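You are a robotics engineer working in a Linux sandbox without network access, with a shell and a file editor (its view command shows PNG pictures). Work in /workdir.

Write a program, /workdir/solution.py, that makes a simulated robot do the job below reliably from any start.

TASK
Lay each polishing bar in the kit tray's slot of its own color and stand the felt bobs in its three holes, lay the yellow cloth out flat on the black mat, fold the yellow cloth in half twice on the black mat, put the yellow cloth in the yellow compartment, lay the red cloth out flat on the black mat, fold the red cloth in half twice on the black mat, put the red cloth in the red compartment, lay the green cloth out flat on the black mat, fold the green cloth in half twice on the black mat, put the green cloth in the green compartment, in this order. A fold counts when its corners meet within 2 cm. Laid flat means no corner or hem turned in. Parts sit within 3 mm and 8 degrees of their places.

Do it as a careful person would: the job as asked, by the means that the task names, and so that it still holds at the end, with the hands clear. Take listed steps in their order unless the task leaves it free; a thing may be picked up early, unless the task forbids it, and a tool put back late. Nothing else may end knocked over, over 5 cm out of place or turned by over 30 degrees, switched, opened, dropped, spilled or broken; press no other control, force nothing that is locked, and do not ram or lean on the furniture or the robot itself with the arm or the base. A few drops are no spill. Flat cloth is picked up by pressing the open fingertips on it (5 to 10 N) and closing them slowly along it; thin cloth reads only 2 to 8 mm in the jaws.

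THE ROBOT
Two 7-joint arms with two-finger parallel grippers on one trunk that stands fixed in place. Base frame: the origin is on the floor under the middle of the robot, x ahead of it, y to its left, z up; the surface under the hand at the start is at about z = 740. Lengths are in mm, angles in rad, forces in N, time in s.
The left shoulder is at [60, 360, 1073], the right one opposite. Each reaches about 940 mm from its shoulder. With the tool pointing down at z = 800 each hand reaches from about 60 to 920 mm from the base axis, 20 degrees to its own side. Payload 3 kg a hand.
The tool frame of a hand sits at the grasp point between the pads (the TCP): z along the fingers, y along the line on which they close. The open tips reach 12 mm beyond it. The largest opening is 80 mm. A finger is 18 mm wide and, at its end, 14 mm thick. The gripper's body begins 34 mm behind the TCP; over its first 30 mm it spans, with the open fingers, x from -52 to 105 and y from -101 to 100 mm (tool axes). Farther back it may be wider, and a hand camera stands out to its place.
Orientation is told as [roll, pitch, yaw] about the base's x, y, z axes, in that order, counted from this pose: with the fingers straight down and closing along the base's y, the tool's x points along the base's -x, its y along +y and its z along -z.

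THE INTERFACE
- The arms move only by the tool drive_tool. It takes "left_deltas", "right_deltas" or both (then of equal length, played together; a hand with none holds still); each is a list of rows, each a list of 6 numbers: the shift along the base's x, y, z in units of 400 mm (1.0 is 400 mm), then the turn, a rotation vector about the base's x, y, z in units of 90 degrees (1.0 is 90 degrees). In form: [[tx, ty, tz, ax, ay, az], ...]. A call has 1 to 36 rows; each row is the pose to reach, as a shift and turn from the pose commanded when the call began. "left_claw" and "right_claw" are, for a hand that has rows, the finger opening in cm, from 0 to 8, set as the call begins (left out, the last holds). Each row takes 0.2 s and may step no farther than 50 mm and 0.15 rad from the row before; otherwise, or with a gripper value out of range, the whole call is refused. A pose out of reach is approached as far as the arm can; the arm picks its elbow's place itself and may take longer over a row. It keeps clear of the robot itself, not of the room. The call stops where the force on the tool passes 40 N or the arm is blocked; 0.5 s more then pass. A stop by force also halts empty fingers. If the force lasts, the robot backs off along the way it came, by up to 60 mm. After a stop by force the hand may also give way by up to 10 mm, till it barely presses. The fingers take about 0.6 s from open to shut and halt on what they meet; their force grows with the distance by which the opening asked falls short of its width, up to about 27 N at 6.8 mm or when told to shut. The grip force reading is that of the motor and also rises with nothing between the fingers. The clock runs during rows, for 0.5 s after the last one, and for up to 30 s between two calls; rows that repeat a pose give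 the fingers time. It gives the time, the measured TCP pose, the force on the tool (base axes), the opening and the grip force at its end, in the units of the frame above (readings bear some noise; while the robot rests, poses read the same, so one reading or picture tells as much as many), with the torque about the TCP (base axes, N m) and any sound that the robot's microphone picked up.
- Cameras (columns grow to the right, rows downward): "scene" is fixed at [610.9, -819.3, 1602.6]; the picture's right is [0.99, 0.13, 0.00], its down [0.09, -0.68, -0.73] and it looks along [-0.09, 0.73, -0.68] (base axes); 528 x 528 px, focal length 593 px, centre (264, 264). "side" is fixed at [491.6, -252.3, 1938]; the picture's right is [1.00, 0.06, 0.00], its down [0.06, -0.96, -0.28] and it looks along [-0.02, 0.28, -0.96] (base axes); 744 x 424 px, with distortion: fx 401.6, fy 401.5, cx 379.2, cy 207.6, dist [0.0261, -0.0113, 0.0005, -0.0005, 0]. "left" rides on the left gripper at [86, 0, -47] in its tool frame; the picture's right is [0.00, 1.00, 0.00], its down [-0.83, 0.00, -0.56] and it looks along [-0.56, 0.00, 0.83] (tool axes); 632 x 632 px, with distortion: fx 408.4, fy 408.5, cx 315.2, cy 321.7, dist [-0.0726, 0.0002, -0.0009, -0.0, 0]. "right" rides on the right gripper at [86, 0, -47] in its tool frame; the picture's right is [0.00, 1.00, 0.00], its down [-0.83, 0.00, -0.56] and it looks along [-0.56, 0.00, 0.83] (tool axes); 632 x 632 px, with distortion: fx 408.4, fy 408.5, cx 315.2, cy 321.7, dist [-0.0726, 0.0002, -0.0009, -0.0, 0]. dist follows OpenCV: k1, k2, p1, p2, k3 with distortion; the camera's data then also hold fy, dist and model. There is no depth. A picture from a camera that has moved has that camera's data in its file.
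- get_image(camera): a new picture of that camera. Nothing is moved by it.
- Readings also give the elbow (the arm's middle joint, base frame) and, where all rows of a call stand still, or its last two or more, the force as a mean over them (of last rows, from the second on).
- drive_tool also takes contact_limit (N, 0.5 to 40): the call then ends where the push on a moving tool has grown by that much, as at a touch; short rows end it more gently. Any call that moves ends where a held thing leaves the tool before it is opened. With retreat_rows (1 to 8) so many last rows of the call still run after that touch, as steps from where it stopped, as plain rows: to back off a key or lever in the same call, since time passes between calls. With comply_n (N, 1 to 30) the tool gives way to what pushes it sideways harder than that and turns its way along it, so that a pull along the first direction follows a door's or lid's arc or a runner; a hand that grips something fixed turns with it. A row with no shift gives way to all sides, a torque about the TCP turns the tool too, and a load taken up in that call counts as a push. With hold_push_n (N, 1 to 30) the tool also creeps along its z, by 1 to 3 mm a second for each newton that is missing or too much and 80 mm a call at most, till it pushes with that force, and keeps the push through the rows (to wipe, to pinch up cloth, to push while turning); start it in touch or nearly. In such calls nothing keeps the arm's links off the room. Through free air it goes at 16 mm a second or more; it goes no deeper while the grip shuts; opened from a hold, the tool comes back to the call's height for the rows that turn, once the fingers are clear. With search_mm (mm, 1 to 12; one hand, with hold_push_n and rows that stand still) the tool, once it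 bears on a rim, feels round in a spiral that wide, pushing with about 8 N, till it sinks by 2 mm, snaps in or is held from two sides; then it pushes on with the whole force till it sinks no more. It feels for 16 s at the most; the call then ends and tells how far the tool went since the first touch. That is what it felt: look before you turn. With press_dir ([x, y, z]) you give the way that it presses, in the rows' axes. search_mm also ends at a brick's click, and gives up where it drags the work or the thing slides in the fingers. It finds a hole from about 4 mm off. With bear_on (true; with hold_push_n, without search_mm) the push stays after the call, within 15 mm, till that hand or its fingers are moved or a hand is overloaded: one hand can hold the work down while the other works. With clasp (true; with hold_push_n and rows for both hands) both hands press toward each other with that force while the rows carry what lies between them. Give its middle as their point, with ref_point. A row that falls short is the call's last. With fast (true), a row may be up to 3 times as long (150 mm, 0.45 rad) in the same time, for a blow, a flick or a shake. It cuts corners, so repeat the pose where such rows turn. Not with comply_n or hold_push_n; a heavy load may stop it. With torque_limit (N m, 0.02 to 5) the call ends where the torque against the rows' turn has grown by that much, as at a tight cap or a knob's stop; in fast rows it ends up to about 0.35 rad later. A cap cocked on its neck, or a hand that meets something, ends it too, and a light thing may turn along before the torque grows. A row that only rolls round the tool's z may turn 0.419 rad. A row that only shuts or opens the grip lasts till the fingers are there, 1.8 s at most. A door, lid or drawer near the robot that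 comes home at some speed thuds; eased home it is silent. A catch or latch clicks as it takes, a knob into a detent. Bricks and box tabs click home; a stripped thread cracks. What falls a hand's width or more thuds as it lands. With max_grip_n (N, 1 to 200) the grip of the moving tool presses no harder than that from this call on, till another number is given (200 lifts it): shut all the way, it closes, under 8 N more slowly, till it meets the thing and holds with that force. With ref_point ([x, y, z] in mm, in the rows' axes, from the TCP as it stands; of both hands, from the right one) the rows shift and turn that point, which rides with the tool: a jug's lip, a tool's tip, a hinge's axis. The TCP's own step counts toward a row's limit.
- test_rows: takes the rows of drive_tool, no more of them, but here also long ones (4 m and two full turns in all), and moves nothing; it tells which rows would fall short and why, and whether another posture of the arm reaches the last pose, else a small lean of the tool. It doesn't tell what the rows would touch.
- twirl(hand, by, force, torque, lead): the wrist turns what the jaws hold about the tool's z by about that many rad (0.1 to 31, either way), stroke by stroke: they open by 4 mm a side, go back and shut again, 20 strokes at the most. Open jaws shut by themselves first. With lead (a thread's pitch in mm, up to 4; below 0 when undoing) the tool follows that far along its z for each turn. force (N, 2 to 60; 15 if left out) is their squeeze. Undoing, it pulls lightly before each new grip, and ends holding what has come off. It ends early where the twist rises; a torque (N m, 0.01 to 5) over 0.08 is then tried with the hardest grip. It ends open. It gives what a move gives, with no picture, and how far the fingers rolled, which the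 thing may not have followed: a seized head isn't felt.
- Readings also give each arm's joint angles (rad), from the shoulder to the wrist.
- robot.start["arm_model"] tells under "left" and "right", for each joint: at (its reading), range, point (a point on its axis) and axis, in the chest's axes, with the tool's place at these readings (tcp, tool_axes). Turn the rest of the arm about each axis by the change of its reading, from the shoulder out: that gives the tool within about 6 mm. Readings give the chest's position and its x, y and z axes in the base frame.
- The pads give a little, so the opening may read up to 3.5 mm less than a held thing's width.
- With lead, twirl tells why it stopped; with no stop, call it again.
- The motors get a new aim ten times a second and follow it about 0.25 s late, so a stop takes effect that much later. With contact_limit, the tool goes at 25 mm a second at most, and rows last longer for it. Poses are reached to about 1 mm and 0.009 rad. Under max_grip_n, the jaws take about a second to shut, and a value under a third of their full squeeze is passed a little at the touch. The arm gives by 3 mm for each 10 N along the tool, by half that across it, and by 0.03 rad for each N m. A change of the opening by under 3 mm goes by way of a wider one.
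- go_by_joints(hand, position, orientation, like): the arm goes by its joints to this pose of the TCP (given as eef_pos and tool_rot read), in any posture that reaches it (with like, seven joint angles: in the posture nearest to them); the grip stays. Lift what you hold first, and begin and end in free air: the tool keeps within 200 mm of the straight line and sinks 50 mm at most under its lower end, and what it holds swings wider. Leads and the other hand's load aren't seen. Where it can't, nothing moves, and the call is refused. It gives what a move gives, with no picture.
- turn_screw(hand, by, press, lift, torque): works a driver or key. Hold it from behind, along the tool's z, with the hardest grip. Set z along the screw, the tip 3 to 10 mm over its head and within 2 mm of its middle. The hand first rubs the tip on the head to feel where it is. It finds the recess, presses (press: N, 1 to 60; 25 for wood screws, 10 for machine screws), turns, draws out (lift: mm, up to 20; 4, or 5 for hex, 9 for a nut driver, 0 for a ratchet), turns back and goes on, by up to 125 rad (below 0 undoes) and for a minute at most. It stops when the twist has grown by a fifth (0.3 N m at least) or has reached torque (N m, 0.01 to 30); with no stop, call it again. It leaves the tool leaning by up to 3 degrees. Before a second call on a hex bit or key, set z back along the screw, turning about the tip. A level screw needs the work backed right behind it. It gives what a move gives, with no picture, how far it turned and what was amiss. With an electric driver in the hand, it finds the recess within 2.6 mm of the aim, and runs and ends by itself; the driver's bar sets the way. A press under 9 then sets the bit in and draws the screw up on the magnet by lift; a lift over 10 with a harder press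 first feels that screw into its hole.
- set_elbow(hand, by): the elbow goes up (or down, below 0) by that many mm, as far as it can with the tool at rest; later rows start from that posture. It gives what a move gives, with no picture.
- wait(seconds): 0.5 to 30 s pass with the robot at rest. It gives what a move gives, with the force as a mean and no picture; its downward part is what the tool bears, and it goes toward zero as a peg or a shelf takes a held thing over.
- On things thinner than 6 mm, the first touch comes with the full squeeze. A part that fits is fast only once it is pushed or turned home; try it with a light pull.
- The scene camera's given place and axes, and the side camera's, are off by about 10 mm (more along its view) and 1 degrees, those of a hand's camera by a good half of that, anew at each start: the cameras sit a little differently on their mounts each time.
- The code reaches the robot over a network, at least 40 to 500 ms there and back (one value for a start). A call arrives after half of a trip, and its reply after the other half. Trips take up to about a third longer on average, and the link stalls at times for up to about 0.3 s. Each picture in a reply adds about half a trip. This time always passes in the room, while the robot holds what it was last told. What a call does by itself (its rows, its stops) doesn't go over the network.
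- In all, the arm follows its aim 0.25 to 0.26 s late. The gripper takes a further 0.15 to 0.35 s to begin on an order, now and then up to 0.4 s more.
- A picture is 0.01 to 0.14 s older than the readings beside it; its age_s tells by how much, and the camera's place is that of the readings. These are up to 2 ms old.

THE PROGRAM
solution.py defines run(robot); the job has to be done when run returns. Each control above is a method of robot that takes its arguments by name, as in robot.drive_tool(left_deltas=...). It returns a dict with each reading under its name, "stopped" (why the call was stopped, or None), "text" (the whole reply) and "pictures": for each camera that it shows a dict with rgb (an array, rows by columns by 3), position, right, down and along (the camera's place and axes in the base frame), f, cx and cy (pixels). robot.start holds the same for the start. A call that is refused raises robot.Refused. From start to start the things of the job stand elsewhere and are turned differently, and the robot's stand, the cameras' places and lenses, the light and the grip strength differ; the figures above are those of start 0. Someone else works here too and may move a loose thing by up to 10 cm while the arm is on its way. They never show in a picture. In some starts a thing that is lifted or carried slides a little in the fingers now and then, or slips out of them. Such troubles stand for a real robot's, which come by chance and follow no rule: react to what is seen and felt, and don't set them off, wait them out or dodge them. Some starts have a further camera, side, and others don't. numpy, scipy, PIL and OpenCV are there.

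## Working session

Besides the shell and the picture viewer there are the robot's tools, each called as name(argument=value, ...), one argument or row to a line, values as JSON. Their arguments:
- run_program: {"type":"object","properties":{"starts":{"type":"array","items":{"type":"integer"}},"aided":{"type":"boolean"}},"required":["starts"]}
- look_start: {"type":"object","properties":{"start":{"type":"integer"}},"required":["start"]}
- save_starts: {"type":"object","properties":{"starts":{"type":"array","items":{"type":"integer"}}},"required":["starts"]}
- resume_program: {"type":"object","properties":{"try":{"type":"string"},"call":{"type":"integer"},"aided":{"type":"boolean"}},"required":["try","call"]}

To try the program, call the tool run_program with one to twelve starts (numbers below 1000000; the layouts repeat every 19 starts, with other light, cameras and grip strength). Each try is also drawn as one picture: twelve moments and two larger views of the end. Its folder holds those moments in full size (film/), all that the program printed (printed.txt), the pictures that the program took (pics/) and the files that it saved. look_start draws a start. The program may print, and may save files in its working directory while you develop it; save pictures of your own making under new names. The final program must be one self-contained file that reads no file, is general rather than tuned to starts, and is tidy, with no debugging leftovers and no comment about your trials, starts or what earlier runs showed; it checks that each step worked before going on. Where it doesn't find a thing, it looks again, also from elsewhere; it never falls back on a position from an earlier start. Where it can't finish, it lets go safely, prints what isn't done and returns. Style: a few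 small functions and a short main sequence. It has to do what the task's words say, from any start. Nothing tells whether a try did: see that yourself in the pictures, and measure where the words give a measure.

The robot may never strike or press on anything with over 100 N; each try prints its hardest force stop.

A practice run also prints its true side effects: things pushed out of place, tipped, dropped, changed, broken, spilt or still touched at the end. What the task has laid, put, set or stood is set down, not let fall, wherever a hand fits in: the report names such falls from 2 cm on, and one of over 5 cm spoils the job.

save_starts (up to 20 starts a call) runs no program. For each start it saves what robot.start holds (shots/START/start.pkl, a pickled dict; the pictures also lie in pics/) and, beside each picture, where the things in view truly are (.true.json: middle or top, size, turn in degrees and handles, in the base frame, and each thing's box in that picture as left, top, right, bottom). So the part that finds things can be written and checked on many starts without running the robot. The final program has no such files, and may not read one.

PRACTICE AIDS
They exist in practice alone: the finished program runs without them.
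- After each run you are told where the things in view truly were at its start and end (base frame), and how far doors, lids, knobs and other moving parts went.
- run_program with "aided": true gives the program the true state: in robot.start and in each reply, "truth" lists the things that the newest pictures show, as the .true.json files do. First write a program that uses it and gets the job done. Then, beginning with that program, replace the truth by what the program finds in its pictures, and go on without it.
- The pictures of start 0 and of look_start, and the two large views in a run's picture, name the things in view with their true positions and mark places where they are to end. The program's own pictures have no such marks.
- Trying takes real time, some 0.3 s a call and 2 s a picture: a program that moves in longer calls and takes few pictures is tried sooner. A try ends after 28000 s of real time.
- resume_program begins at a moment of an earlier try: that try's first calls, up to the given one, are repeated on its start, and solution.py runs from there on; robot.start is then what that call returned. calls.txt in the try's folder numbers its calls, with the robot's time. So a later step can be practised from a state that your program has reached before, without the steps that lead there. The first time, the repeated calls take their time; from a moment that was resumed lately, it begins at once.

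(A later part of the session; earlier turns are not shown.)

```bash
cd /workdir && cat src/d_spread.py
```

```text
# ---------------------------------------------------------------- seeing cloth

CLOTH, LAYER = 243.0, 1.4


class Cloth:
    """A cloth's outline as seen from above."""

    def __init__(self, plan, mask):
        self.plan, self.mask = plan, mask
        self.share = mask.sum() * (plan.cell / CLOTH) ** 2
        self.edge = gaussian_filter1d(plan.place(outline(mask)), 1.0, axis=0, mode="wrap")
        self.middle = plan.place(np.argwhere(mask).mean(axis=0)[::-1])

    def foothold(self, hand, yaws, merit):
        """The place of highest merit where both open fingers stand on the cloth, and the tool's yaw."""
        depth = cv2.distanceTransform(self.mask.astype(np.uint8), cv2.DIST_L2, 5)
        cells = np.argwhere(self.mask)[::5]
        points, options = self.plan.place(cells[:, ::-1]), []
        worth = merit(points) - 3 * np.maximum(overreach(hand, points) + 30, 0)
        for yaw in yaws:
            reach = heading(yaw + PI / 2)[:2] * (PINCH / 2 + 7)
            footing = np.min([map_coordinates(depth, (cells + k * reach).T, order=0) for k in (-1, 0, 1)], axis=0)
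            score = worth + 10 * np.minimum(footing - 8, 0)
            options.append((score.max(), points[score.argmax()], yaw))
        return max(options, key=lambda option: option[0])[1:]

    def yaw(self, about):
        return wrap(box_round(self.edge)[3], PI / 2, about)

    def corners(self, ahead):
        """The two corners on the side that faces ahead: the one to the left of that way, and the other."""
        return [self.edge[np.argmax(self.edge @ (ahead + side * np.cross(UP, ahead)))] for side in (1, -1)]

    def quadrangle(self, about):
        """Where the straight lines along the four sides cross, and how far the outline strays from them."""
        lines = []
        for side in range(4):
            out = heading(self.yaw(about) + side * PI / 2)
            a, b = self.corners(out)
            lines.append(self.rim((a + b) / 2, out, 0.38 * norm(a - b)))
        corners = np.array([at(np.linalg.solve([m[:2], n[:2]], [m @ p, n @ q]), p[2])
                            for (p, m), (q, n) in zip(lines, lines[1:] + lines[:1])])
        stray = np.abs(np.max([(self.edge - p) @ n for p, n in lines], axis=0)).max()
        return corners, max(stray, cdist(corners, self.edge).min(axis=1).max())

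    def bluntness(self):
        """The greatest width of a corner just behind its tip."""
        widths = []
        for side in range(4):
            out = heading(self.yaw(0) + PI / 4 + side * PI / 2)
            reach = self.edge @ out
            widths.append(np.ptp(self.edge[reach > reach.max() - 4] @ np.cross(UP, out)))
        log('   blunt', np.array(widths))
        return max(widths)

    def fits(self, about, lengths, widths, slack):
        """Whether it is a neat rectangle whose sides along and across that bearing are within these limits."""
        try:
            corners, stray = self.quadrangle(about)
        except Trouble:
            return False
        sides = np.linalg.norm(corners - np.roll(corners, -1, axis=0), axis=1)
        log('   QUAD', sides, 'diag', norm(corners[0] - corners[2]), norm(corners[1] - corners[3]), 'stray', float(stray))
        return stray < slack and all(low < side < high for side, (low, high) in zip(sides, (lengths, widths) * 2))

    def lies_on(self, mat):
        return np.abs(self.edge - mat)[:, :2].max() < MAT / 2 + 3

    def rim(self, point, out, reach=30):
        """Where the outline that faces out passes point, and the way it faces there."""
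        along = np.cross(UP, out)
        a, b = (self.edge - point) @ along, (self.edge - point) @ out
        near = (np.abs(a) < reach) & (np.abs(b) < 45)
        if near.sum() < reach:
            raise Trouble("the cloth's edge is not where it should be")
        slope, offset = siegelslopes(b[near], a[near])
        return point + offset * out, unit(out - slope * along)


def see_cloth(picture, colour, near, reach=320):
    """The largest piece of this colour round near that is no mere marking, or None."""
    plan = Plan(picture, near, reach)
    mask = opened(~opened(~(coloured(plan.rgb, colour) > 0), 7), 3)
    parts = [part for part in patches(mask, 5000) if opened(part, 25).sum() > 4500]
    return Cloth(plan, parts[0]) if parts else None


def view_mat(rig, mat, colour, hand="right"):
    """The cloth on the mat as this hand sees it."""
    if hand == "right":
        park(rig, "left")
    travel(rig, hand, *rig.viewpoint(hand, mat, 400, outward(hand, 0, 0.3)), jaws=80, rest=1)
    cloth = see_cloth(rig.look(hand), colour, mat + 2 * UP)
    if not cloth:
        raise Trouble("the cloth is not on the mat")
    log('CLOTH %.3f' % cloth.share, *box_round(cloth.edge))
    return cloth


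# ---------------------------------------------------------------- handling cloth

PINCH = 48.0  # the jaws' opening before a pinch
TUCK = -0.06  # this lean keeps the right hand's camera above the filled tray
INSET = 14.0  # a hem is pinched this far from its ends
EDGE = True
SKEW = 0.1  # a cloth laid at this angle leaves room for both arms at its near and far hems


def pair(middle, yaw, span, lean=0.0, roll=0.0):
    """Poses of the hands side by side, closing along yaw, leaning apart and with the fingers rolled backward."""
    across = heading(yaw + PI / 2)
    return {hand: (middle + SIDE[hand] * span / 2 * across, spin(roll * across) @ outward(hand, yaw, -lean)) for hand in HANDS}


def stand(axes, opening):
    """How high the TCP is when the lowest edge of a finger touches a level."""
    return np.abs(axes[2]) @ vec(9, opening / 2 + 14, TIP)


def press(rig, hands, force):
    for _ in range(3):
        if not rig.stay(hands, 3, hold_push_n=force):
            return


def touch(rig, holds, surface, opening, force):
    """Set each hand's fingers down at its (point, axes) and press."""
    def above(height):
        return {hand: [(at(point, surface + stand(axes, opening) + height), axes)] for hand, (point, axes) in holds.items()}

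    for hand, [(point, axes)] in sorted(above(11).items(), reverse=True):
        if norm(rig.tcp(hand) - point) > 65:
            travel(rig, hand, point + 60 * UP, axes, point[2] + 60, jaws=opening)
        elif abs(rig.width(hand) - opening) > 20:
            rig.stay([hand], jaws=opening)
    rig.move(above(11), jaws=opening, rest=1)
    if any(norm(rig.tcp(hand) - point) > 8 for hand, [(point, _)] in above(11).items()):
        raise Trouble("the hands do not get to the cloth")
    rig.follow(above(4), step=5, rest=1)
    rig.follow(above(0.5), step=1.5)
    press(rig, holds, force)


def slide(rig, goals, force, step=5):
    """Push the pressing fingers to each hand's (point, axes), taking the cloth along."""
    for _ in range(5):
        ways = {hand: [(at(point, rig.tcp(hand)[2]), axes)] for hand, (point, axes) in goals.items()}
        if not rig.follow(ways, step=step, hold_push_n=force):
            return
        press(rig, goals, force)


def pinch(rig, holds, surface, force=7):
    """Press open fingers on the cloth at each hand's (point, axes), close them along it and raise them a little."""
    for opening in (PINCH, PINCH + 6, PINCH + 12):
        touch(rig, holds, surface, opening, force)
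        for _ in range(3):
            if not rig.stay(holds, jaws=0, hold_push_n=force):
                break
            press(rig, holds, force)
        widths = {hand: rig.width(hand) for hand in holds}
        lift(rig, holds, 10)
        log('PINCH', opening, [(h[0], widths[h], rig.width(h)) for h in holds])
        holds = {hand: pose for hand, pose in holds.items() if widths[hand] < 1.1 or rig.width(hand) < 0.7}
        if not holds:
            return
    raise Trouble("the fingers missed the cloth")


def let_go(rig, hands, sweep=np.zeros(3)):
    """Open the fingers, brush the pinched ridge over, and lift the hands."""
    rig.stay(hands, jaws=40)
    rig.move({hand: [(rig.tcp(hand) + sweep, None), (rig.tcp(hand) + 1.3 * sweep + 20 * UP, None),
                     (rig.tcp(hand) + 1.3 * sweep + 90 * UP, None)] for hand in hands}, step=20)


def held_span(rig):
    return norm((rig.tcp("left") - rig.tcp("right"))[:2])


def hang(rig, middle, yaw, span, lean=0.0):
    """Lift what both hands hold and carry it, turning as one, until it hangs from middle."""
    left, right = rig.tcp("left"), rig.tcp("right")
    first = np.r_[at((left + right) / 2, max(left[2], right[2], middle[2] - 60)), bearing(left - right) - PI / 2, held_span(rig)]
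    stations = [pair(row[:3], *row[3:], lean)
                for row in np.linspace(first, np.r_[middle, yaw, span], 2 + int(abs(yaw - first[3]) / 0.3))[1:]]
    rig.move({hand: [(at(rig.tcp(hand), first[2]), None)] + [poses[hand] for poses in stations] for hand in HANDS},
             step=35, ease=True, rest=2)
    if min(map(rig.width, HANDS)) < 0.6:
        raise Trouble("the cloth slipped out of the fingers")


def pull_taut(rig, most):
    """Draw the left hand away until the cloth between the hands is just tight; gives their distance."""
    line = unit(at(rig.tcp("left") - rig.tcp("right"), 0))
    was = held_span(rig)
    st = rig.follow({"left": [(rig.tcp("left") + most * line, None)]}, step=2, contact_limit=3)
    log('TAUT', was, held_span(rig), bool(st))
    return held_span(rig) - 3


def lay(rig, tail, yaw, forward, span, depth, lean=0.0, slack=0.0, ending=((-18, 48), (14, 18)), roll=0.0):
    """Let the cloth hang that deep between the hands and lay it from tail on, forward (1) or backward (-1) along yaw.

    The ending's stations give the hands' way from where the cloth would end, and their height.
    """
    ahead = forward * heading(yaw)
    hang(rig, tail - 15 * ahead + (depth + 75) * UP, yaw, span, lean)
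    if slack:
        span = pull_taut(rig, slack)
    stations = [pair(tail + (depth + TIP) * UP, yaw, span, lean)]
    stations += [pair(tail + (depth + along) * ahead + up * UP, yaw, span, lean, roll) for along, up in ending]
    rig.move({hand: [poses[hand] for poses in stations] for hand in HANDS}, step=20, ease=True)
    return ahead, span


# ---------------------------------------------------------------- spreading a cloth

HANG_HEIGHT = 530.0  # above the mat


def watching(hand, apex, turn):
    """The pose from which a hand's camera looks level at a cloth that hangs from apex."""
    axes = outward(hand, -SIDE[hand] * turn, 0.6 - PI / 2)
    return apex - 300 * (unit(at(axes[:, 2], 0)) + UP), axes


def tip_rays(picture, colour, apex):
    """Rays to the three lowest tips in the outline of the cloth that hangs from apex."""
    parts = patches(opened(coloured(picture.rgb, colour) > 0, 3), 400)
    if not parts:
        raise Trouble("no cloth hangs from the hand")
    axis = picture.project(apex - np.outer(np.arange(40, 260, 20), UP))
    rays = picture.rays(min(map(outline, parts), key=lambda edge: cdist(axis, edge).min(axis=1).mean()))
    facing = unit(at(apex - picture.eye, 0))
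    drop = -rays[:, 2] * ((apex - picture.eye) @ facing) / (rays @ facing)
    rays, drop = np.roll(rays, -drop.argmin(), axis=0), gaussian_filter1d(np.roll(drop, -drop.argmin()), 2)
    return rays[sorted(find_peaks(drop, prominence=2)[0], key=lambda i: -drop[i])[:3]]


def lowest_tip(rig, holder, colour):
    """The lowest tip of the hanging cloth on which three pictures from the free hand agree."""
    free, apex, pictures = OTHER[holder], rig.tcp(holder), []
    for turn in (0.45, -0.3, 0.07):
        rig.go(free, *watching(free, apex, turn), jaws=80, rest=1)
        pictures.append(rig.look(free))
    eyes = [picture.eye for picture in pictures]
    tips = [meeting(eyes, rays) for rays in product(*(tip_rays(picture, colour, apex) for picture in pictures))]
    tips = [(point, miss) for point, miss in tips if norm((point - apex)[:2]) < 150 and norm(point - apex) < 370]
    if not tips:
        raise Trouble("the hanging cloth shows no tip")
    return min(tips, key=lambda tip: tip[0][2] + 6 * tip[1])[0]


def catch(rig, holder, colour):
    """Take the lowest tip of the hanging cloth with the free hand; gives the length between the hands."""
    free, apex = OTHER[holder], rig.tcp(holder)
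    aside, level = vec(0, SIDE[free], 0), outward(free, 0, -PI / 2)
    for _ in range(3):
        goal = lowest_tip(rig, holder, colour) + 12 * UP
        log('TIP', goal - apex)
        rig.go(free, goal + 110 * aside, level, jaws=70, rest=1)
        rig.go(free, goal, step=35)
        rig.stay([free], jaws=0)
        if rig.width(free) > 0.6:
            return norm(goal - apex)
        rig.go(free, goal + 110 * aside, jaws=70)
    raise Trouble("the fingers missed the hanging cloth")


def hand_over(rig, holder, apex, length):
    """Bring the caught tip up to apex and let the holder go."""
    free, mirror, slack = OTHER[holder], vec(1, SIDE[holder], 1), np.clip(0.7 * length, 150, 200)
    rig.move({free: [(apex + mirror * vec(0, -90, -220), outward(free, 0, -0.8)),
                     (apex + mirror * vec(0, -20, -110), outward(free))],
              holder: [(apex + mirror * vec(0, slack - 120, -80), None),
                       (apex + mirror * vec(0, slack - 20, -150), outward(holder, 0, -0.7))]}, ease=True)
    rig.stay([holder], jaws=70)
    rig.move({free: [(apex, outward(free))], holder: [watching(holder, apex, 0.45)]}, ease=True)


def pick_cloth(rig, mat, tray, colour):
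    """Find the cloth wherever it lies and pinch it near its rim, or in its middle if it is on the tray; gives the hand."""
    cloth = survey(rig, "left", mat + vec(90, 200, 10), lambda picture, near: see_cloth(picture, colour, near), "the cloth")
    on_tray = tray.covers(cloth.middle)
    hand, sense = ("right", -1) if on_tray else ("left", 1)
    point, yaw = cloth.foothold(hand, np.linspace(-1.2, 0.9, 8) * SIDE[hand],
                                lambda points: sense * np.linalg.norm(points - cloth.middle, axis=1))
    park(rig, OTHER[hand])
    pinch(rig, {hand: (point, tool(yaw))}, mat[2] + on_tray * TRAY_HEIGHT)
    return hand


def take_diagonal(rig, mat, colour, holder):
    """Pass the cloth from hand to hand until they hold opposite corners; gives the distance between these."""
    apex, free = mat + vec(-10, -30, HANG_HEIGHT), OTHER[holder]
    rig.move({holder: [(at(rig.tcp(holder), mat[2] + 340), None), (apex, outward(holder))],
              free: [watching(free, apex, 0.45)]}, ease=True)
    length = catch(rig, holder, colour)
    for _ in range(4):
        hand_over(rig, holder, apex, length)
        holder = OTHER[holder]
        length = catch(rig, holder, colour)
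        log('LEN', length)
        if length > 258:
            break
    return length + 15


def lay_over_edge(rig, mat, span, depth, slack):
    """Lay the cloth toward the robot and let the held hem fall open over the table's edge."""
    drag = 45
    lay(rig, mat + vec(depth + drag - 182, -20, 0), 0, -1, span, depth, TUCK, slack, ((drag - 32, 48), (drag, 24)), 0.2)
    let_go(rig, HANDS, vec(-16, 0, 0))


def open_up(rig, mat, colour, span):
    """Lay the cloth, held by opposite corners, as a triangle; take its tip instead of one and lay it as a square."""
    middle = vec(max(mat[0] + 100, 578), mat[1] + span / 2 - 125, mat[2])
    rig.move({hand: [pose] for hand, pose in pair(middle + 330 * UP, 0, span).items()}, ease=True)
    let_go(rig, ["left"], 20 * lay(rig, middle - vec(12, 0, 0), 0, -1, span, 178)[0])
    cloth, held = view_mat(rig, mat, colour, "left"), at(rig.tcp("right"), mat[2] + 2)
    tip = max(cloth.edge, key=lambda p: p[0] - 0.5 * abs(norm(p - held) - 235))
    hem = unit(held - tip)
    inward = np.cross(UP, hem) * np.sign(np.cross(UP, hem) @ (cloth.middle - tip))
    pinch(rig, {"left": (tip + 36 * inward + 20 * hem, outward("left", wrap(bearing(inward), PI)))}, mat[2])
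    if EDGE:
        return lay_over_edge(rig, mat, 208, 200, 30)
    lay(rig, mat + vec(143, -10, 0), 0, -1, 208, 200, slack=30, ending=((0, 48), (18, 24)))
    let_go(rig, HANDS)


def hem_holds(ends, inside):
    """Poses of the hands at a hem's left and right ends, shifted that far ahead."""
    yaw = bearing(ends[0] - ends[1]) - PI / 2
    return pair(sum(ends) / 2 + inside * heading(yaw), yaw, norm(ends[0] - ends[1]) - 2 * INSET, TUCK)


def spot(mat, ahead=0.0):
    """A point on the line along which a cloth is laid out."""
    return mat + vec(0, -10 if EDGE else -6, 0) + ahead * heading(SKEW)


def lay_anew(rig, mat, cloth):
    """Lift the cloth by its far hem and lay it down forward; this hem ends folded under."""
    tab, drag = 8, 50
    pinch(rig, hem_holds(cloth.corners(heading(cloth.yaw(0))), -tab - PINCH / 2), mat[2])
    depth = CLOTH - tab - PINCH
    if EDGE:
        return lay_over_edge(rig, mat, held_span(rig) - 4, depth, 24)
    ahead, _ = lay(rig, spot(mat, 146 - depth - drag), SKEW, 1, held_span(rig) - 4, depth, TUCK, slack=24,
                   ending=((drag - 32, 48), (drag, 18)))
    let_go(rig, HANDS, 22 * ahead)


def draw(rig, mat, cloth, forward):
    """Press the corners of the far (1) or near (-1) hem with shut fingers and draw that hem out."""
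    inside, force = 18, 5
    holds = hem_holds(cloth.corners(forward * heading(cloth.yaw(0)))[::forward], -forward * inside)
    touch(rig, holds, mat[2], 4, force)
    reach = CLOTH / 2 + 3 if forward > 0 else min(184, mat[0] - 262)
    slide(rig, pair(spot(mat, forward * (reach - inside)), SKEW, held_span(rig) + 3, TUCK), force)
    lift(rig, HANDS, 40)


def lay_flat(rig, mat, tray, colour):
    """Spread the cloth on the mat; gives it as it lies."""
    open_up(rig, mat, colour, take_diagonal(rig, mat, colour, pick_cloth(rig, mat, tray, colour)))
    cloth = view_mat(rig, mat, colour)
    for again in range(4):
        if again:
            lay_anew(rig, mat, cloth)
            cloth = view_mat(rig, mat, colour)
        if cloth.share < 0.5:
            break
        for forward in (1,) if EDGE else (-1, 1) if again else ():
            draw(rig, mat, cloth, forward)
            cloth = view_mat(rig, mat, colour)
            log('   BL', cloth.bluntness())
        log('FLAT?', again, cloth.share)
        if cloth.fits(0, (234, 255), (234, 255), 9) and cloth.bluntness() < 15 and cloth.lies_on(mat):
            log('FLAT!', again)
            return cloth
        if cloth.share < 0.55:
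            break
    raise Trouble("the cloth does not lie flat")
```

```bash
cd /workdir && cat src/e_fold.py src/f_steps.py exp/e12.py dev.py
```

```text
# ---------------------------------------------------------------- folding and putting away

HALF_DROP = (CLOTH - PINCH) / 2  # each half hangs this deep from a pinch on the middle line
FOLD_YAW = PI / 4  # the first fold is laid this way, so that both arms reach the second
LEAN = 0.15  # the hands lean apart by this much to stand close together
BARE = 14.0  # so much of the lower layer is bared for the fingers to stand on


def fold_once(rig, mat, colour, cloth):
    """Lift the cloth by the middles of its far and near hems and lay the two halves down as one."""
    across, points = heading(cloth.yaw(0)), {}
    for hand in HANDS:
        point, out = cloth.rim(sum(cloth.corners(SIDE[hand] * across)) / 2, SIDE[hand] * across)
        points[hand] = point - (INSET - 1) * out + 2 * np.cross(UP, across)
    yaw = bearing(points["left"] - points["right"]) - PI / 2
    pinch(rig, {hand: (point, outward(hand, yaw, -0.1)) for hand, point in points.items()}, mat[2])
    ahead, _ = lay(rig, mat - 66 * heading(FOLD_YAW), FOLD_YAW, 1, held_span(rig) - 2, HALF_DROP, 0.1, slack=12)
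    let_go(rig, HANDS, 22 * ahead)
    cloth = view_mat(rig, mat, colour)
    if not (cloth.fits(FOLD_YAW, (108, 130), (234, 261), 14) and cloth.lies_on(mat)):
        raise Trouble("the first fold is not neat")
    return cloth


def close_view(rig, colour, hem, out):
    """Where the cloth's outline passes near hem, seen from just above it."""
    travel(rig, "right", hem + 100 * UP, outward("right", bearing(out) + PI / 2, -LEAN), hem[2] + 100, jaws=PINCH, rest=2)
    cloth = see_cloth(rig.look("right"), colour, hem, 80)
    if not cloth:
        raise Trouble("the cloth is not on the mat")
    return cloth.rim(hem, out, 36)[0]


def bare_lower_hem(rig, mat, colour, hem, out):
    """Push the upper layer back from the middle of the open side; gives where the lower hem lies."""
    axes, bared = outward("right", bearing(out) + PI / 2), 0.0
    hem = close_view(rig, colour, hem, out)
    for _ in range(3):
        start, push = hem - (22 + bared) * out, BARE - bared
        touch(rig, {"right": (start, axes)}, mat[2] + LAYER, PINCH + 12, 4)
        slide(rig, {"right": (start - push * out, axes)}, 4, 3)
        lift(rig, ["right"], 20)
        was, hem = hem, close_view(rig, colour, hem, out)
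        bared += max(push - (was - hem) @ out, 0)
        log('BARED', push, (was - hem) @ out, bared)
        if bared > BARE - 4:
            break
    return hem


def fold_again(rig, mat, colour, cloth):
    """Lift the folded cloth by the middles of its crease and of its lower hem and lay the two halves down as one."""
    out = -heading(cloth.yaw(FOLD_YAW))
    hem, out = cloth.rim(sum(cloth.corners(out)) / 2 - 2 * np.cross(UP, out), out, 50)
    crease, yaw = cloth.rim(hem - CLOTH / 2 * out, -out, 40)[0], bearing(out) + PI / 2
    hem = bare_lower_hem(rig, mat, colour, at(hem, mat[2] + LAYER / 2), out)
    pinch(rig, {"left": (crease + 9 * out, outward("left", yaw, -LEAN)), "right": (hem - 2 * out, outward("right", yaw, -LEAN))},
          mat[2] + LAYER / 2)
    peek(rig, 'Q', (colour, hem, out))
    let_go(rig, HANDS, 22 * lay(rig, mat + vec(-45, 12, 0), 0, 1, held_span(rig), HALF_DROP, LEAN)[0])
    cloth = view_mat(rig, mat, colour)
    peek(rig, 'PACKET', cloth)
    if not cloth.fits(0, (106, 140), (106, 140), 18):
        raise Trouble("the second fold is not neat")
    return cloth


OPENING, THICK, GIVE = 50.0, 4.2, 0.0


def clamp_crease(rig, mat, cloth, force=10):
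    """Close the right hand over the packet's far crease, the finger on top standing still; tells if all layers are held."""
    ahead, opening, thick = heading(cloth.yaw(0)), OPENING, THICK
    edge, out = cloth.rim(sum(cloth.corners(ahead)) / 2, ahead)
    first, across = edge - (opening / 2 - 4) * out, np.cross(UP, out)

    def pose(gap):
        roll = spin(min(thick / (gap + 14), 0.2) * across)
        return at(first - (opening - max(gap, 8)) / 2 * out, rig.tcp("right")[2]), roll @ outward("right", bearing(out))

    touch(rig, {"right": pose(opening)}, mat[2] + 1, opening, force)
    for _ in range(4):
        lever = -1000 * vec(*rig.state["right_ft_torque"]) @ across / force
        log('LEVER', thick, lever)
        if abs(lever + GIVE) < 12:
            break
        thick -= 0.6 * np.sign(lever + GIVE)
        rig.follow({"right": [pose(opening)]}, rest=3, hold_push_n=force)
    peek(rig, 'C')
    for gap in np.linspace(opening, 0, 8)[1:]:
        rig.follow({"right": [pose(gap)]}, step=2.5, jaws=gap, hold_push_n=force)
        if 10 < gap < 30:
            peek(rig, 'C')
    rig.stay(["right"], jaws=0)
    peek(rig, 'C')
    log('CLAMP', rig.width('right'))
    if rig.width("right") > 4.2:
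        return True
    lift(rig, ["right"], 8)
    let_go(rig, ["right"], 22 * out)
    return False


def put_away(rig, mat, colour, cloth):
    """Lift the packet by its crease and lay it into its compartment."""
    floor = find_tray(rig, "right", mat).floors[colour]
    for _ in range(3):
        if clamp_crease(rig, mat, cloth):
            break
        cloth = view_mat(rig, mat, colour)
    else:
        raise Trouble("the fingers missed the folded cloth")
    depth, tail = 122 - OPENING + 6, floor - vec(70, 0, 0)
    lift(rig, ["right"], 25)
    high = rig.tcp("right") + vec(-40, 0, depth + 60)
    rig.move({"right": [(high, outward("right"))]}, step=25, ease=True, rest=2)
    peek(rig, 'HANG')
    if rig.width("right") < 3:
        raise Trouble("the folded cloth slipped out of the fingers")
    rig.move({"right": [(at(tail, high[2]), None)]}, step=25, ease=True, rest=2)
    rig.move({"right": [(tail + vec(0, 0, depth + TIP), None), (tail + vec(depth - 14, 0, 48), None),
                        (tail + vec(depth + 14, 0, 26), None)]}, step=15, ease=True)
    peek(rig, 'C')
    let_go(rig, ["right"], vec(16, 0, 0))
    rig.go("right", *rig.viewpoint("right", floor, 330, tool(0, 0.55)), jaws=80, rest=1)
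    plan = Plan(rig.look("right"), floor + 6 * UP, 100)
    inside = coloured(plan.rgb, colour)[55:145, 55:145] > 0
    log('STOWED', float(inside.mean()))
    if inside.mean() < 0.8:
        raise Trouble("the cloth does not lie in its compartment")


def pack_cloth(rig, mat, tray, colour):
    cloth = lay_flat(rig, mat, tray, colour)
    put_away(rig, mat, colour, fold_again(rig, mat, colour, fold_once(rig, mat, colour, cloth)))


# ---------------------------------------------------------------- the job

def free_hands(rig, mat):
    """Lay down on the mat whatever cloth the hands still hold, and bring both to rest."""
    holders = [hand for hand in HANDS if 0.6 < rig.width(hand) < 12]
    lift(rig, HANDS, 15)
    for hand in HANDS:
        if hand not in holders:
            rig.stay([hand], jaws=50)
            park(rig, hand)
    if holders:
        height = max(mat[2] + 300, *(rig.tcp(hand)[2] for hand in holders))
        places = pair(mat, 0, 150 * (len(holders) - 1))
        rig.move({hand: [(at(rig.tcp(hand), height), None), (at(places[hand][0], height), outward(hand)),
                         (places[hand][0] + 45 * UP, None)] for hand in holders}, step=35, ease=True)
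        let_go(rig, holders)
    for hand in HANDS:
        park(rig, hand)


def attempt(rig, mat, tries, step, *things):
    """Run a step until it works; tells whether it did."""
    for _ in range(tries):
        try:
            step(rig, mat, *things)
            return True
        except Trouble as trouble:
            print(f"{step.__name__} ({things[-1]}): {trouble}")
            log('TROUBLE', step.__name__, things[-1], str(trouble)[:150])
        try:
            free_hands(rig, mat)
        except Trouble as trouble:
            print(f"clearing the hands: {trouble}")
            log('TROUBLE2', str(trouble)[:150])
            lift(rig, HANDS, 30)
    return False
FS=[408.4, 408.4, 408.4, 408.4, 408.4, 408.4, 408.4, 408.4, 408.4, 408.4, 408.4, 408.4, 408.4, 408.4, 408.4, 408.4, 408.4, 408.4, 408.4]

_peek=peek
def peek(rig,tag,x=None):
    if tag=='Q':
        colour,q,n=x; lift(rig,HANDS,45); p=rig.look('right')
        pts=q-n*np.arange(3,12)[:,None,None]+np.cross(UP,n)*np.arange(-10,10)[:,None]
        log('UNDER',float((coloured(p.sample(pts),colour)>0).mean()))
    elif tag in('C','PASS'): rig.look('right')
    elif tag=='HANG':
        log('HANGW',rig.width('right'))
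        rig.go('left',*rig.viewpoint('left',rig.tcp('right')-50*UP,300,outward('left',-.9,-.5)),rest=1); rig.look('left'); park(rig,'left')
    else: _peek(rig,tag,x)
_li=lower_into; DROPS=[]
def lower_into(rig,kind,place,axes):
    if DROPS and kind is BOB:
        d=DROPS.pop(0)
        if d is not None:
            rig.go(kind.hand,place+d); rig.stay([kind.hand],jaws=50); log('DROPPED',d); raise Trouble('dropped')
    return _li(rig,kind,place,axes)
def parts(rig,mat,w):
    rng=np.random.default_rng(w); d=lambda:vec(rng.uniform(-30,80),rng.uniform(-60,60),45)
    DROPS[:]=[d(),None,None,d()]
    if w%2:
        _,top,yaw=locate(rig,[BAR],'blue',mat+vec(220,-90,-3),lambda k,t:t[1]>mat[1]-160,'bar')[0]
        grasp(rig,'left',top-BAR.grip*UP,wrap(yaw,PI),37); roll_over(rig,mat,yaw); peek(rig,'RESULT')
    for c in BAR_COLOURS: log('DONE',c,attempt(rig,mat,4,lay_bar,c))
    for k in range(3): log('DONE',k,attempt(rig,mat,4,stand_bob,k))
def run(robot):
    global EDGE,SKEW,OPENING,GIVE
    robot=Spy(robot); rig=Rig(robot); w=which(robot); log('layout',w)
    try:
        mat=calibrate(rig); log('mat',mat)
        if abs(FS[w]-robot.start['pictures']['left']['f'])>.02: return parts(rig,mat,w)
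        tray=find_tray(rig,'right',mat); EDGE=w in(0,2,4,6,8,15); SKEW=0 if EDGE else .1
        for i,c in enumerate(CELLS):
            OPENING,GIVE=((50,12),(62,12),(50,24))[(w//2+i)%3]
            log('VARIANT',c,EDGE,OPENING,GIVE); ok=False
            for k in range(3):
                if rig.state['t']>900: break
                ok=attempt(rig,mat,1,pack_cloth,tray,c)
                if ok: break
            log('DONE',c,ok)
            if not ok: break
        for h in HANDS: park(rig,h)
    except Exception: log(traceback.format_exc())


# ---------------------------------------------------------------- DEV
import time, pickle, traceback
def log(*a):
    with open('log.txt','a') as f: print(*[str(np.round(x.astype(float),1).tolist()).replace(' ','') if isinstance(x,np.ndarray) else ('%.2f'%x if isinstance(x,float) else x) for x in a],file=f)
class Spy:
    def __init__(s,robot):
        s._r=robot; s.start=robot.start; s.Refused=robot.Refused; s.last=robot.start; s.n=0; s.k=0; s.t0=time.time()
    def _who(s):
        return '/'.join(f.name for f in traceback.extract_stack()[:-2] if f.name not in('drive','follow','move','go','stay','look','wait','run','<module>','_run','<lambda>','<dictcomp>','<listcomp>','attempt','pack_cloth','lay_flat') and f.filename==traceback.extract_stack()[-1].filename)[-48:]
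    def drive_tool(s,**kw):
        L=s.last=s._r.drive_tool(**kw); hs=[h for h in HANDS if h+'_deltas' in kw]
        log('t%.0f'%L['t'],s._who(),'n%d'%len(kw[hs[0]+'_deltas']),*['%s%s F%s w%s g%.0f'%(h[0],str(np.round(L[h+'_eef_pos'],1).tolist()).replace(' ',''),str(np.round(L[h+'_wrist_force']).astype(int).tolist()).replace(' ',''),L[h+'_width'],L[h+'_grip_force'])+(' T%s'%str(np.round(100*np.array(L[h+'_ft_torque'])@tool(*L[h+'_tool_rot'][::-1])).astype(int).tolist()[:2]).replace(' ','') if 'hold_push_n' in kw else '') for h in hs],(L['stopped'] or '')[:100],*[l[:200] for l in L['text'].split('\n') if not l.startswith(('left_','right_','left j','right j','t:','chest','stopped','stops so'))])
        return L
    def wait(s,**kw):
        s.last=s._r.wait(**kw); return s.last
    def test_rows(s,**kw):
        r=s._r.test_rows(**kw); log('test',r['text'][:200]); return r
    def get_image(s,camera):
        r=s._r.get_image(camera=camera); s.n+=1
        p=dict(r['pictures'][camera]); p['truth']=r.get('truth'); p['state']={k:v for k,v in s.last.items() if k not in('pictures','truth','text')}; p['cam']=camera; p['who']=s._who()
        p['rgb']=cv2.imencode('.png',p['rgb'])[1]
        if RIG and camera in HANDS: p['mount']=RIG[0].mount[camera]; p['gains']=RIG[0].gains[camera]; p['place']=RIG[0].camera[camera][0]
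        pickle.dump(p,open('s%03d.pkl'%s.n,'wb')); log('  pic',s.n,camera,p['who'])
        return r
    def __getattr__(s,k): return getattr(s._r,k)
RIG=[]
_init=Rig.__init__
def _init2(self,robot):
    _init(self,robot); RIG[:]=[self]
Rig.__init__=_init2
def seed(robot):
    return int(abs(robot.start['left_eef_pos'][0])*10)
def which(robot):
    return min(IDS,key=lambda s:abs(IDS[s]-robot.start['left_eef_pos'][0]))
IDS={0: 564.2, 1: 460.8, 2: 507.4, 3: 591.9, 4: 500.1, 5: 537.1, 6: 498.7, 7: 587.8, 8: 592.0, 9: 498.0, 10: 444.6, 11: 512.4, 12: 453.9, 13: 481.7, 14: 437.4, 15: 452.8, 16: 461.4, 17: 487.4, 18: 426.4}

def truth(rig,name):
    T=[t for t in rig.robot.last.get('truth') or [] if name in t['name'] and 'centre' in t]
    return ' '.join('%s%s/%s/%s'%(t['name'][:2],[int(x) for x in t['centre']],int(t.get('yaw',0)),t.get('tilt')) for t in T).replace(', ',',')
def peek(rig,tag,cloth=None):
    if tag in('HELD','RESULT'):
        h='left' if rig.tcp('left')[2]<rig.tcp('right')[2] else 'right'
        if rig.robot.start.get('truth') is not None:
            r=rig.robot.get_image(camera=h); rig.robot.last=dict(rig.robot.last,truth=r.get('truth')); log(tag,rig.tcp(h),truth(rig,'polishing bar' if h=='left' else 'bob'))
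    if tag=='Q':
        lift(rig,HANDS,35); rig.look('right')
    if tag=='PACKET':
        for c,t in zip(cloth.corners(vec(-1,0,0))[::-1][:1],(-PI/4,)):
            rig.go('right',*rig.viewpoint('right',c+vec(10,25,0),175,outward('right',t,-.1)),jaws=80,rest=1); rig.look('right')
```

```bash
cd /workdir && cat src/c_parts.py
```

```text
# ---------------------------------------------------------------- getting about

REST_JOINTS = vec(-0.1, -0.5, 0, 2.6, 0, 1.1, -1.7)
SURVEY = ((0, 0, 380, 0), (-110, 0, 380, 2.9), (0, 0, 480, 0), (-60, 170, 450, 0), (-60, -170, 450, 0),
          (-200, 0, 450, 0), (-200, 250, 450, 0), (-100, -400, 450, 0))  # dx, dy, distance, yaw


def overreach(hand, point):
    """How far beyond the easy reach of an upright tool a point on the table lies."""
    return np.linalg.norm(point[..., :2] - vec(60, SIDE[hand] * 360), axis=-1) - 780


def park(rig, hand):
    """Send a hand to its rest and untwist its arm."""
    point, axes = rest_pose(hand)
    if norm(rig.tcp(hand) - point) > 10:
        rig.move({hand: [(at(rig.tcp(hand), max(rig.tcp(hand)[2], 900)), None), (point, axes)]})
    if np.abs(rig.state[hand + "_joint angles"] - REST_JOINTS).max() > 0.7:
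        try:
            rig.state = rig.robot.go_by_joints(hand=hand, position=point.tolist(),
                                               orientation=[0, 0, -SIDE[hand] * PI / 2], like=REST_JOINTS.tolist())
        except rig.robot.Refused:
            print(f"the {hand} arm stays as it is bent")


def travel(rig, hand, point, axes, clear=890, **options):
    """Go there by way of a height that clears everything on the table, turning the way that the wrist can."""
    here, way = rig.tcp(hand), []
    if norm((point - here)[:2]) > 30:
        way = [(at(end, clear), turned) for end, turned in ((here, None), (point, axes)) if end[2] < clear]
    if np.ptp([wrap(bearing(-a[:, 0]), about=-SIDE[hand] * PI / 2) for a in (rig.axes(hand), axes)]) > 2.8:
        way.insert(int(here[2] < clear), (at((here + point) / 2, max(clear, (here[2] + point[2]) / 2)), outward(hand)))
    rig.move({hand: way + [(point, axes)]}, **options)


def lift(rig, hands, height):
    """Raise the hands, also where leaving the surface jolts them."""
    goals = {hand: [(rig.tcp(hand) + height * UP, None)] for hand in hands}
    for _ in range(3):
        if not rig.follow(goals, step=20):
            return


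def feel_down(rig, hand, point, axes, force=3):
    """Lower the hand toward point until it touches something; gives the height reached."""
    rig.follow({hand: [(point, axes)]}, contact_limit=force, step=5)
    return rig.tcp(hand)[2]


def survey(rig, hand, near, find, what):
    """Look for something from one place after another; find takes the picture and the point looked at."""
    park(rig, OTHER[hand])
    for dx, dy, distance, yaw in SURVEY:
        target = near + vec(dx, dy, 0)
        axes = tool(-SIDE[hand] * yaw, np.interp(target[0], [520, 720], [0.45, 0.1]))
        travel(rig, hand, *rig.viewpoint(hand, target, distance, axes), rest=1)
        found = find(rig.look(hand), target)
        if found:
            return found
    raise Trouble(f"{what} is not in sight")


# ---------------------------------------------------------------- bars and bobs

# face: length, width and slack of the top as seen; levels: its likely heights; grip: the TCP's depth below it
Kind = namedtuple("Kind", "hand face levels width height grip sink")
BAR = Kind("left", (89, 27, 5), (24, 52), 28.0, 24.0, -1.5, 11.0)
BOB = Kind("right", (16.5, 16, 3.2), (58, 82), 18.0, 52.0, 14.0, 20.0)
FALLEN_BOB = BOB._replace(face=(21, 13.5, 5), levels=(16, 44))
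BAR_COLOURS = ("blue", "brown", "white")
TRAY_HEIGHT, TRAY_FLOOR = 34.0, 6.0
SLOT_PITCH, MARK_TO_SLOT, CELL = 52.0, 63.0, 166.0
CELLS = {"yellow": (-1, 0), "red": (-1, -1), "green": (0, -1)}  # counted from the cell with the slots


class Tray:
    """The kit tray, known from the coloured mark before each slot in a picture."""

    def __init__(self, picture, marks):
        self.picture, self.marks = picture, marks
        self.yaw = wrap(box_round(np.array(list(marks.values())))[3] + PI / 2, PI)
        ahead, across, row = heading(self.yaw), heading(self.yaw + PI / 2), np.mean(list(marks.values()), axis=0)
        self.insert = row + MARK_TO_SLOT * ahead
        self.seats = {colour: self.insert + across * SLOT_PITCH * round((mark - row) @ across / SLOT_PITCH)
                      for colour, mark in marks.items()}
        self.seats.update({hole: self.insert + MARK_TO_SLOT * ahead + across * SLOT_PITCH * (hole - 1) for hole in range(3)})
        self.floors = {colour: self.insert + CELL * (i * ahead + j * across) + (TRAY_FLOOR - TRAY_HEIGHT) * UP
                       for colour, (i, j) in CELLS.items()}

    def offset(self, point):
        return (point - self.insert) @ spin(UP * self.yaw)

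    def covers(self, point):
        return max(abs(self.offset(point)[:2] + CELL / 2)) < CELL + 5

    def filled(self, kind, seat):
        """Whether the picture shows a part's top where that of a seated one belongs."""
        top = self.seats[seat] + (kind.height - kind.sink) * UP
        found = faces(Plan(self.picture, top, 70, 0.6), seat if kind is BAR else "white", *kind.face)
        log('  FILLED', seat, *[middle - top for middle, _ in found])
        return any(norm(middle - top) < 2.9 for middle, _ in found)


def see_tray(picture, near):
    plan = Plan(picture, near, 200, 0.6)
    for marks in product(*([middle for middle, _ in faces(plan, colour, 25, 21, 3.5)] for colour in BAR_COLOURS)):
        gaps = sorted(norm(a - b) for a, b in combinations(marks, 2))
        if np.allclose(gaps, vec(1, 1, 2) * SLOT_PITCH, atol=2.5):
            return Tray(picture, dict(zip(BAR_COLOURS, marks)))
    return None


def find_tray(rig, hand, mat):
    return survey(rig, hand, mat + vec(110, -250, TRAY_HEIGHT - MAT_THICK), see_tray, "the tray")


def locate(rig, kinds, colour, near, wanted, what):
    """Kind, top and bearing of the wanted parts, placed in space by two pictures; near is a point on the table."""
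    hand = kinds[0].hand

    def find(first, target):
        rig.go(hand, rig.tcp(hand) - vec(0, SIDE[hand] * 130, 0), rest=1)
        second, found = rig.look(hand), []
        for kind, level in ((kind, level) for kind in kinds for level in kind.levels):
            tops = (faces(Plan(p, at(target, near[2] + level), 250, 0.8), colour, *kind.face) for p in (first, second))
            for (a, yaw), (b, other_yaw) in product(*tops):
                top, miss = meeting([first.eye, second.eye], [unit(a - first.eye), unit(b - second.eye)])
                if abs(top[2] - a[2]) < 7 and level == kind.levels[0]:
                    top = (a + b) / 2
                if miss < 2.5 and abs(top[2] - a[2]) < 16 and wanted(kind, top):
                    log('  SEEN', what, kind.face[0], top, a, b, miss)
                    found.append((kind, top, (yaw + wrap(other_yaw, PI, yaw)) / 2))
        return found

    return survey(rig, hand, near + vec(0, SIDE[hand] * 65, kinds[0].levels[0]), find, what)


def grasp(rig, hand, point, yaw, opening, shortfall=5):
    """Lower the open fingers to point and shut them if they get there, leaning no more than the reach asks for."""
    axes = tool(yaw, -np.clip(overreach(hand, point) / 170, 0, 0.4) * np.sign(np.cos(yaw)))
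    travel(rig, hand, point + 36 * UP, axes, point[2] + 80, jaws=opening, rest=2)
    reached = feel_down(rig, hand, point, axes, 5) < point[2] + shortfall
    if reached:
        rig.go(hand, rig.tcp(hand) + UP * bool(rig.state["stopped"]), jaws=0)
    if not reached or rig.width(hand) < 3:
        release(rig, hand, opening)
    return reached and rig.width(hand) < opening - 2


def release(rig, hand, opening):
    rig.stay([hand], jaws=opening)
    lift(rig, [hand], 70)


def set_down(rig, hand, point, axes, opening):
    """Carry what the hand holds to where the TCP is about at point, and let go when it touches."""
    travel(rig, hand, point + 24 * UP, axes, step=35, rest=2)
    feel_down(rig, hand, point - 10 * UP, axes, 4)
    release(rig, hand, opening)


def lower_into(rig, kind, place, axes):
    """Lower the held part, whose foot is about at the rim when the TCP is at place, and feel it in to its full depth."""
    hand, beside = kind.hand, place + 140 / kind.width * axes[:, 1]
    for spiral in (4, 7, 12):
        rig.move({hand: [(at(rig.tcp(hand), max(rig.tcp(hand)[2], place[2] + 22)), None), (beside + 22 * UP, axes)]},
                 step=25, rest=1)
        rim = feel_down(rig, hand, beside - 12 * UP, axes, 2.5)
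        if rig.width(hand) < kind.width - 6:
            raise Trouble("the part slipped out of the fingers")
        rig.move({hand: [(at(beside, rim + 4), axes), (at(place, rim + 4), axes)]}, step=5, rest=1)
        peek(rig, 'HELD')
        if feel_down(rig, hand, at(place, rim - kind.sink - 6), axes) > rim - kind.sink + 2:
            log('  sunk', rim - place[2], rim - rig.tcp(hand)[2])
            rig.stay([hand], 2, hold_push_n=10, search_mm=spiral, press_dir=[0, 0, -1])
        log('  DEPTH', spiral, rim - place[2], at(place, rim) - rig.tcp(hand))
        if rig.tcp(hand)[2] < rim - kind.sink + 2:
            return
    raise Trouble("the part does not go in")


def seat_part(rig, mat, tray, kind, top, yaw, seat):
    """Take the held part, whose top and bearing are these, to its seat; one that does not go in is set on the mat."""
    hand, first_axes = kind.hand, rig.axes(kind.hand)
    grip = (rig.tcp(hand) - top) @ spin(UP * yaw) + kind.height * UP
    try:
        lift(rig, [hand], kind.sink + 40)
        over = tray.insert + vec(-8, 0, grip[2] + 42)
        rig.go(hand, over, spin(UP * (tray.yaw - yaw)) @ first_axes, step=35, ease=True, rest=1)
        tray = see_tray(rig.look(hand), tray.insert) or find_tray(rig, hand, mat)
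        place, axes = tray.seats[seat] + spin(UP * tray.yaw) @ grip, spin(UP * (tray.yaw - yaw)) @ first_axes
        rig.go(hand, place + 42 * UP, axes, step=35)
        lower_into(rig, kind, place, axes)
    except Trouble:
        if rig.width(hand) > kind.width - 6:
            set_down(rig, hand, mat + vec(80, 0, grip[2]), spin(-UP * yaw) @ first_axes, kind.width + 9)
        raise
    release(rig, hand, kind.width + 8)
    peek(rig, 'RESULT')
    if not find_tray(rig, hand, mat).filled(kind, seat):
        raise Trouble("the part is not in its place")


def roll_over(rig, mat, yaw):
    """Set the bar, held on its side, on the mat and roll it onto its broad face with a fingertip."""
    top = mat + vec(80, 0, BAR.width)
    set_down(rig, "left", top + 3 * UP, tool(), BAR.width + 9)
    rig.go("left", top + vec(0, 10, TIP + 6), tool(), jaws=0, rest=1)
    rig.stay(["left"], 3, hold_push_n=4)
    rig.follow({"left": [(rig.tcp("left") + vec(0, 30, 0), None)]}, step=3, hold_push_n=4)
    lift(rig, ["left"], 60)


def lay_bar(rig, mat, colour):
    tray = find_tray(rig, "left", mat)

    def no_slot_floor(_, top):
        return top[2] > tray.insert[2] or max(abs(tray.offset(top)[:2])) > CELL / 2

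    _, top, yaw = locate(rig, [BAR], colour, mat + vec(220, -90, -MAT_THICK), no_slot_floor, f"the {colour} bar")[0]
    if not grasp(rig, "left", top - BAR.grip * UP, wrap(yaw, PI), BAR.width + 9):
        raise Trouble("the fingers missed the bar")
    if rig.width("left") < BAR.width - 3:
        roll_over(rig, mat, yaw)
        raise Trouble("the bar lay on its side")
    seat_part(rig, mat, tray, BAR, top, wrap(yaw, PI), colour)


def take_standing(rig, mat, top, others):
    """Grip a standing bob with the fingers clear of its neighbours and the hand clear of the wall; gives the yaw."""
    def room(yaw):
        fingers = [top + side * 20 * heading(yaw + PI / 2) for side in (1, -1)]
        return min([28] + [norm(finger - other) for finger in fingers for other in others]) - abs(yaw)

    yaws = [yaw for yaw in (0.35, -0.35, 0.7, -0.7) if top[0] + 52 * np.cos(yaw) + 101 * abs(np.sin(yaw)) < mat[0] + 410]
    yaw = max([0.0] + yaws, key=room)
    if not grasp(rig, "right", top - BOB.grip * UP, yaw, BOB.width + 8):
        raise Trouble("the fingers missed the bob")
    return yaw


def fetch_fallen(rig, mat, top, yaw):
    """Lay a fallen bob on the mat, held across its head, across its shank or end to end, wherever the fingers fit."""
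    for along, turn, opening in ((0, 0, 28), (25, 0, 20), (-25, 0, 20), (14, PI / 2, 66), (-14, PI / 2, 66)):
        if grasp(rig, "right", top + along * heading(yaw) - 9 * UP, wrap(yaw + turn, PI, 0.45), opening, 14):
            log('  FALLEN', along, turn, rig.width('right'))
            return set_down(rig, "right", mat + TIP * UP, tool(turn), opening)
    raise Trouble("the fingers missed the fallen bob")


def set_upright(rig, mat):
    """Take the bob that lies on the mat by its shank and pass it to the right hand upright; gives its top."""
    park(rig, "right")
    travel(rig, "left", *rig.viewpoint("left", mat, 280, outward("left", 0, 0.55)), jaws=80, rest=1)
    plan = Plan(rig.look("left"), mat + BOB.width / 2 * UP, 125, 0.5)
    grey = cv2.GaussianBlur(plan.rgb.mean(axis=2), (0, 0), 1.5)
    for part in patches(grey > 1.6 * np.median(grey), 1200):
        middle, length, _, yaw = box_round(plan.place(outline(part)))
        head = heading(yaw) * np.sign((plan.place(np.argwhere(part).mean(axis=0)[::-1]) - middle) @ heading(yaw))
        log('  LYING', middle, length, yaw, head)
        if abs(length - BOB.height) < 8 and grasp(rig, "left", middle - 18 * head, wrap(bearing(head), about=-1.1), 24, 9):
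            break
    else:
        raise Trouble("the fingers missed the bob on the mat")
    top = (middle + (length / 2 - 1) * head - rig.tcp("left")) @ rig.axes("left")
    lift(rig, ["left"], 120)
    rig.move({"left": [(mat + 170 * UP, outward("left")), (mat + 200 * UP, outward("left", 0, -PI / 2))]}, rest=2)
    top = rig.tcp("left") + rig.axes("left") @ (top * vec(1, 0, 1))
    rig.move({"right": [(top + vec(0, -120, 90), outward("right")), (top + 40 * UP, None)]}, jaws=36, rest=2)
    peek(rig, 'PASS')
    feel_down(rig, "right", top - BOB.grip * UP, None, 5)
    rig.stay(["right"], jaws=0)
    rig.stay(["left"], jaws=30)
    rig.go("left", rig.tcp("left") + vec(0, 120, 0))
    park(rig, "left")
    return top


def stand_bob(rig, mat, hole):
    tray, table = find_tray(rig, "right", mat), mat[2] - MAT_THICK
    placed = [tray.seats[other] for other in range(3) if tray.filled(BOB, other)]
    if any(seat is tray.seats[hole] for seat in placed):
        return

    def loose(kind, top):
        upright = top[2] > table + (76 if tray.covers(top) else 48)
        return upright == (kind is BOB) and all(norm((top - p)[:2]) > 13 for p in placed + [tray.marks["white"]])

    bobs = locate(rig, [BOB, FALLEN_BOB], "white", at(mat + vec(270, -240, 0), table), loose, "a felt bob")
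    kind, top, yaw = min(bobs, key=lambda bob: (bob[0] is BOB, bob[1][0]))
    if kind is BOB:
        yaw = take_standing(rig, mat, top, [other for _, other, _ in bobs if other is not top])
    else:
        fetch_fallen(rig, mat, top, yaw)
        top, yaw = set_upright(rig, mat), PI / 2
    seat_part(rig, mat, tray, BOB, top, yaw, hole)
```

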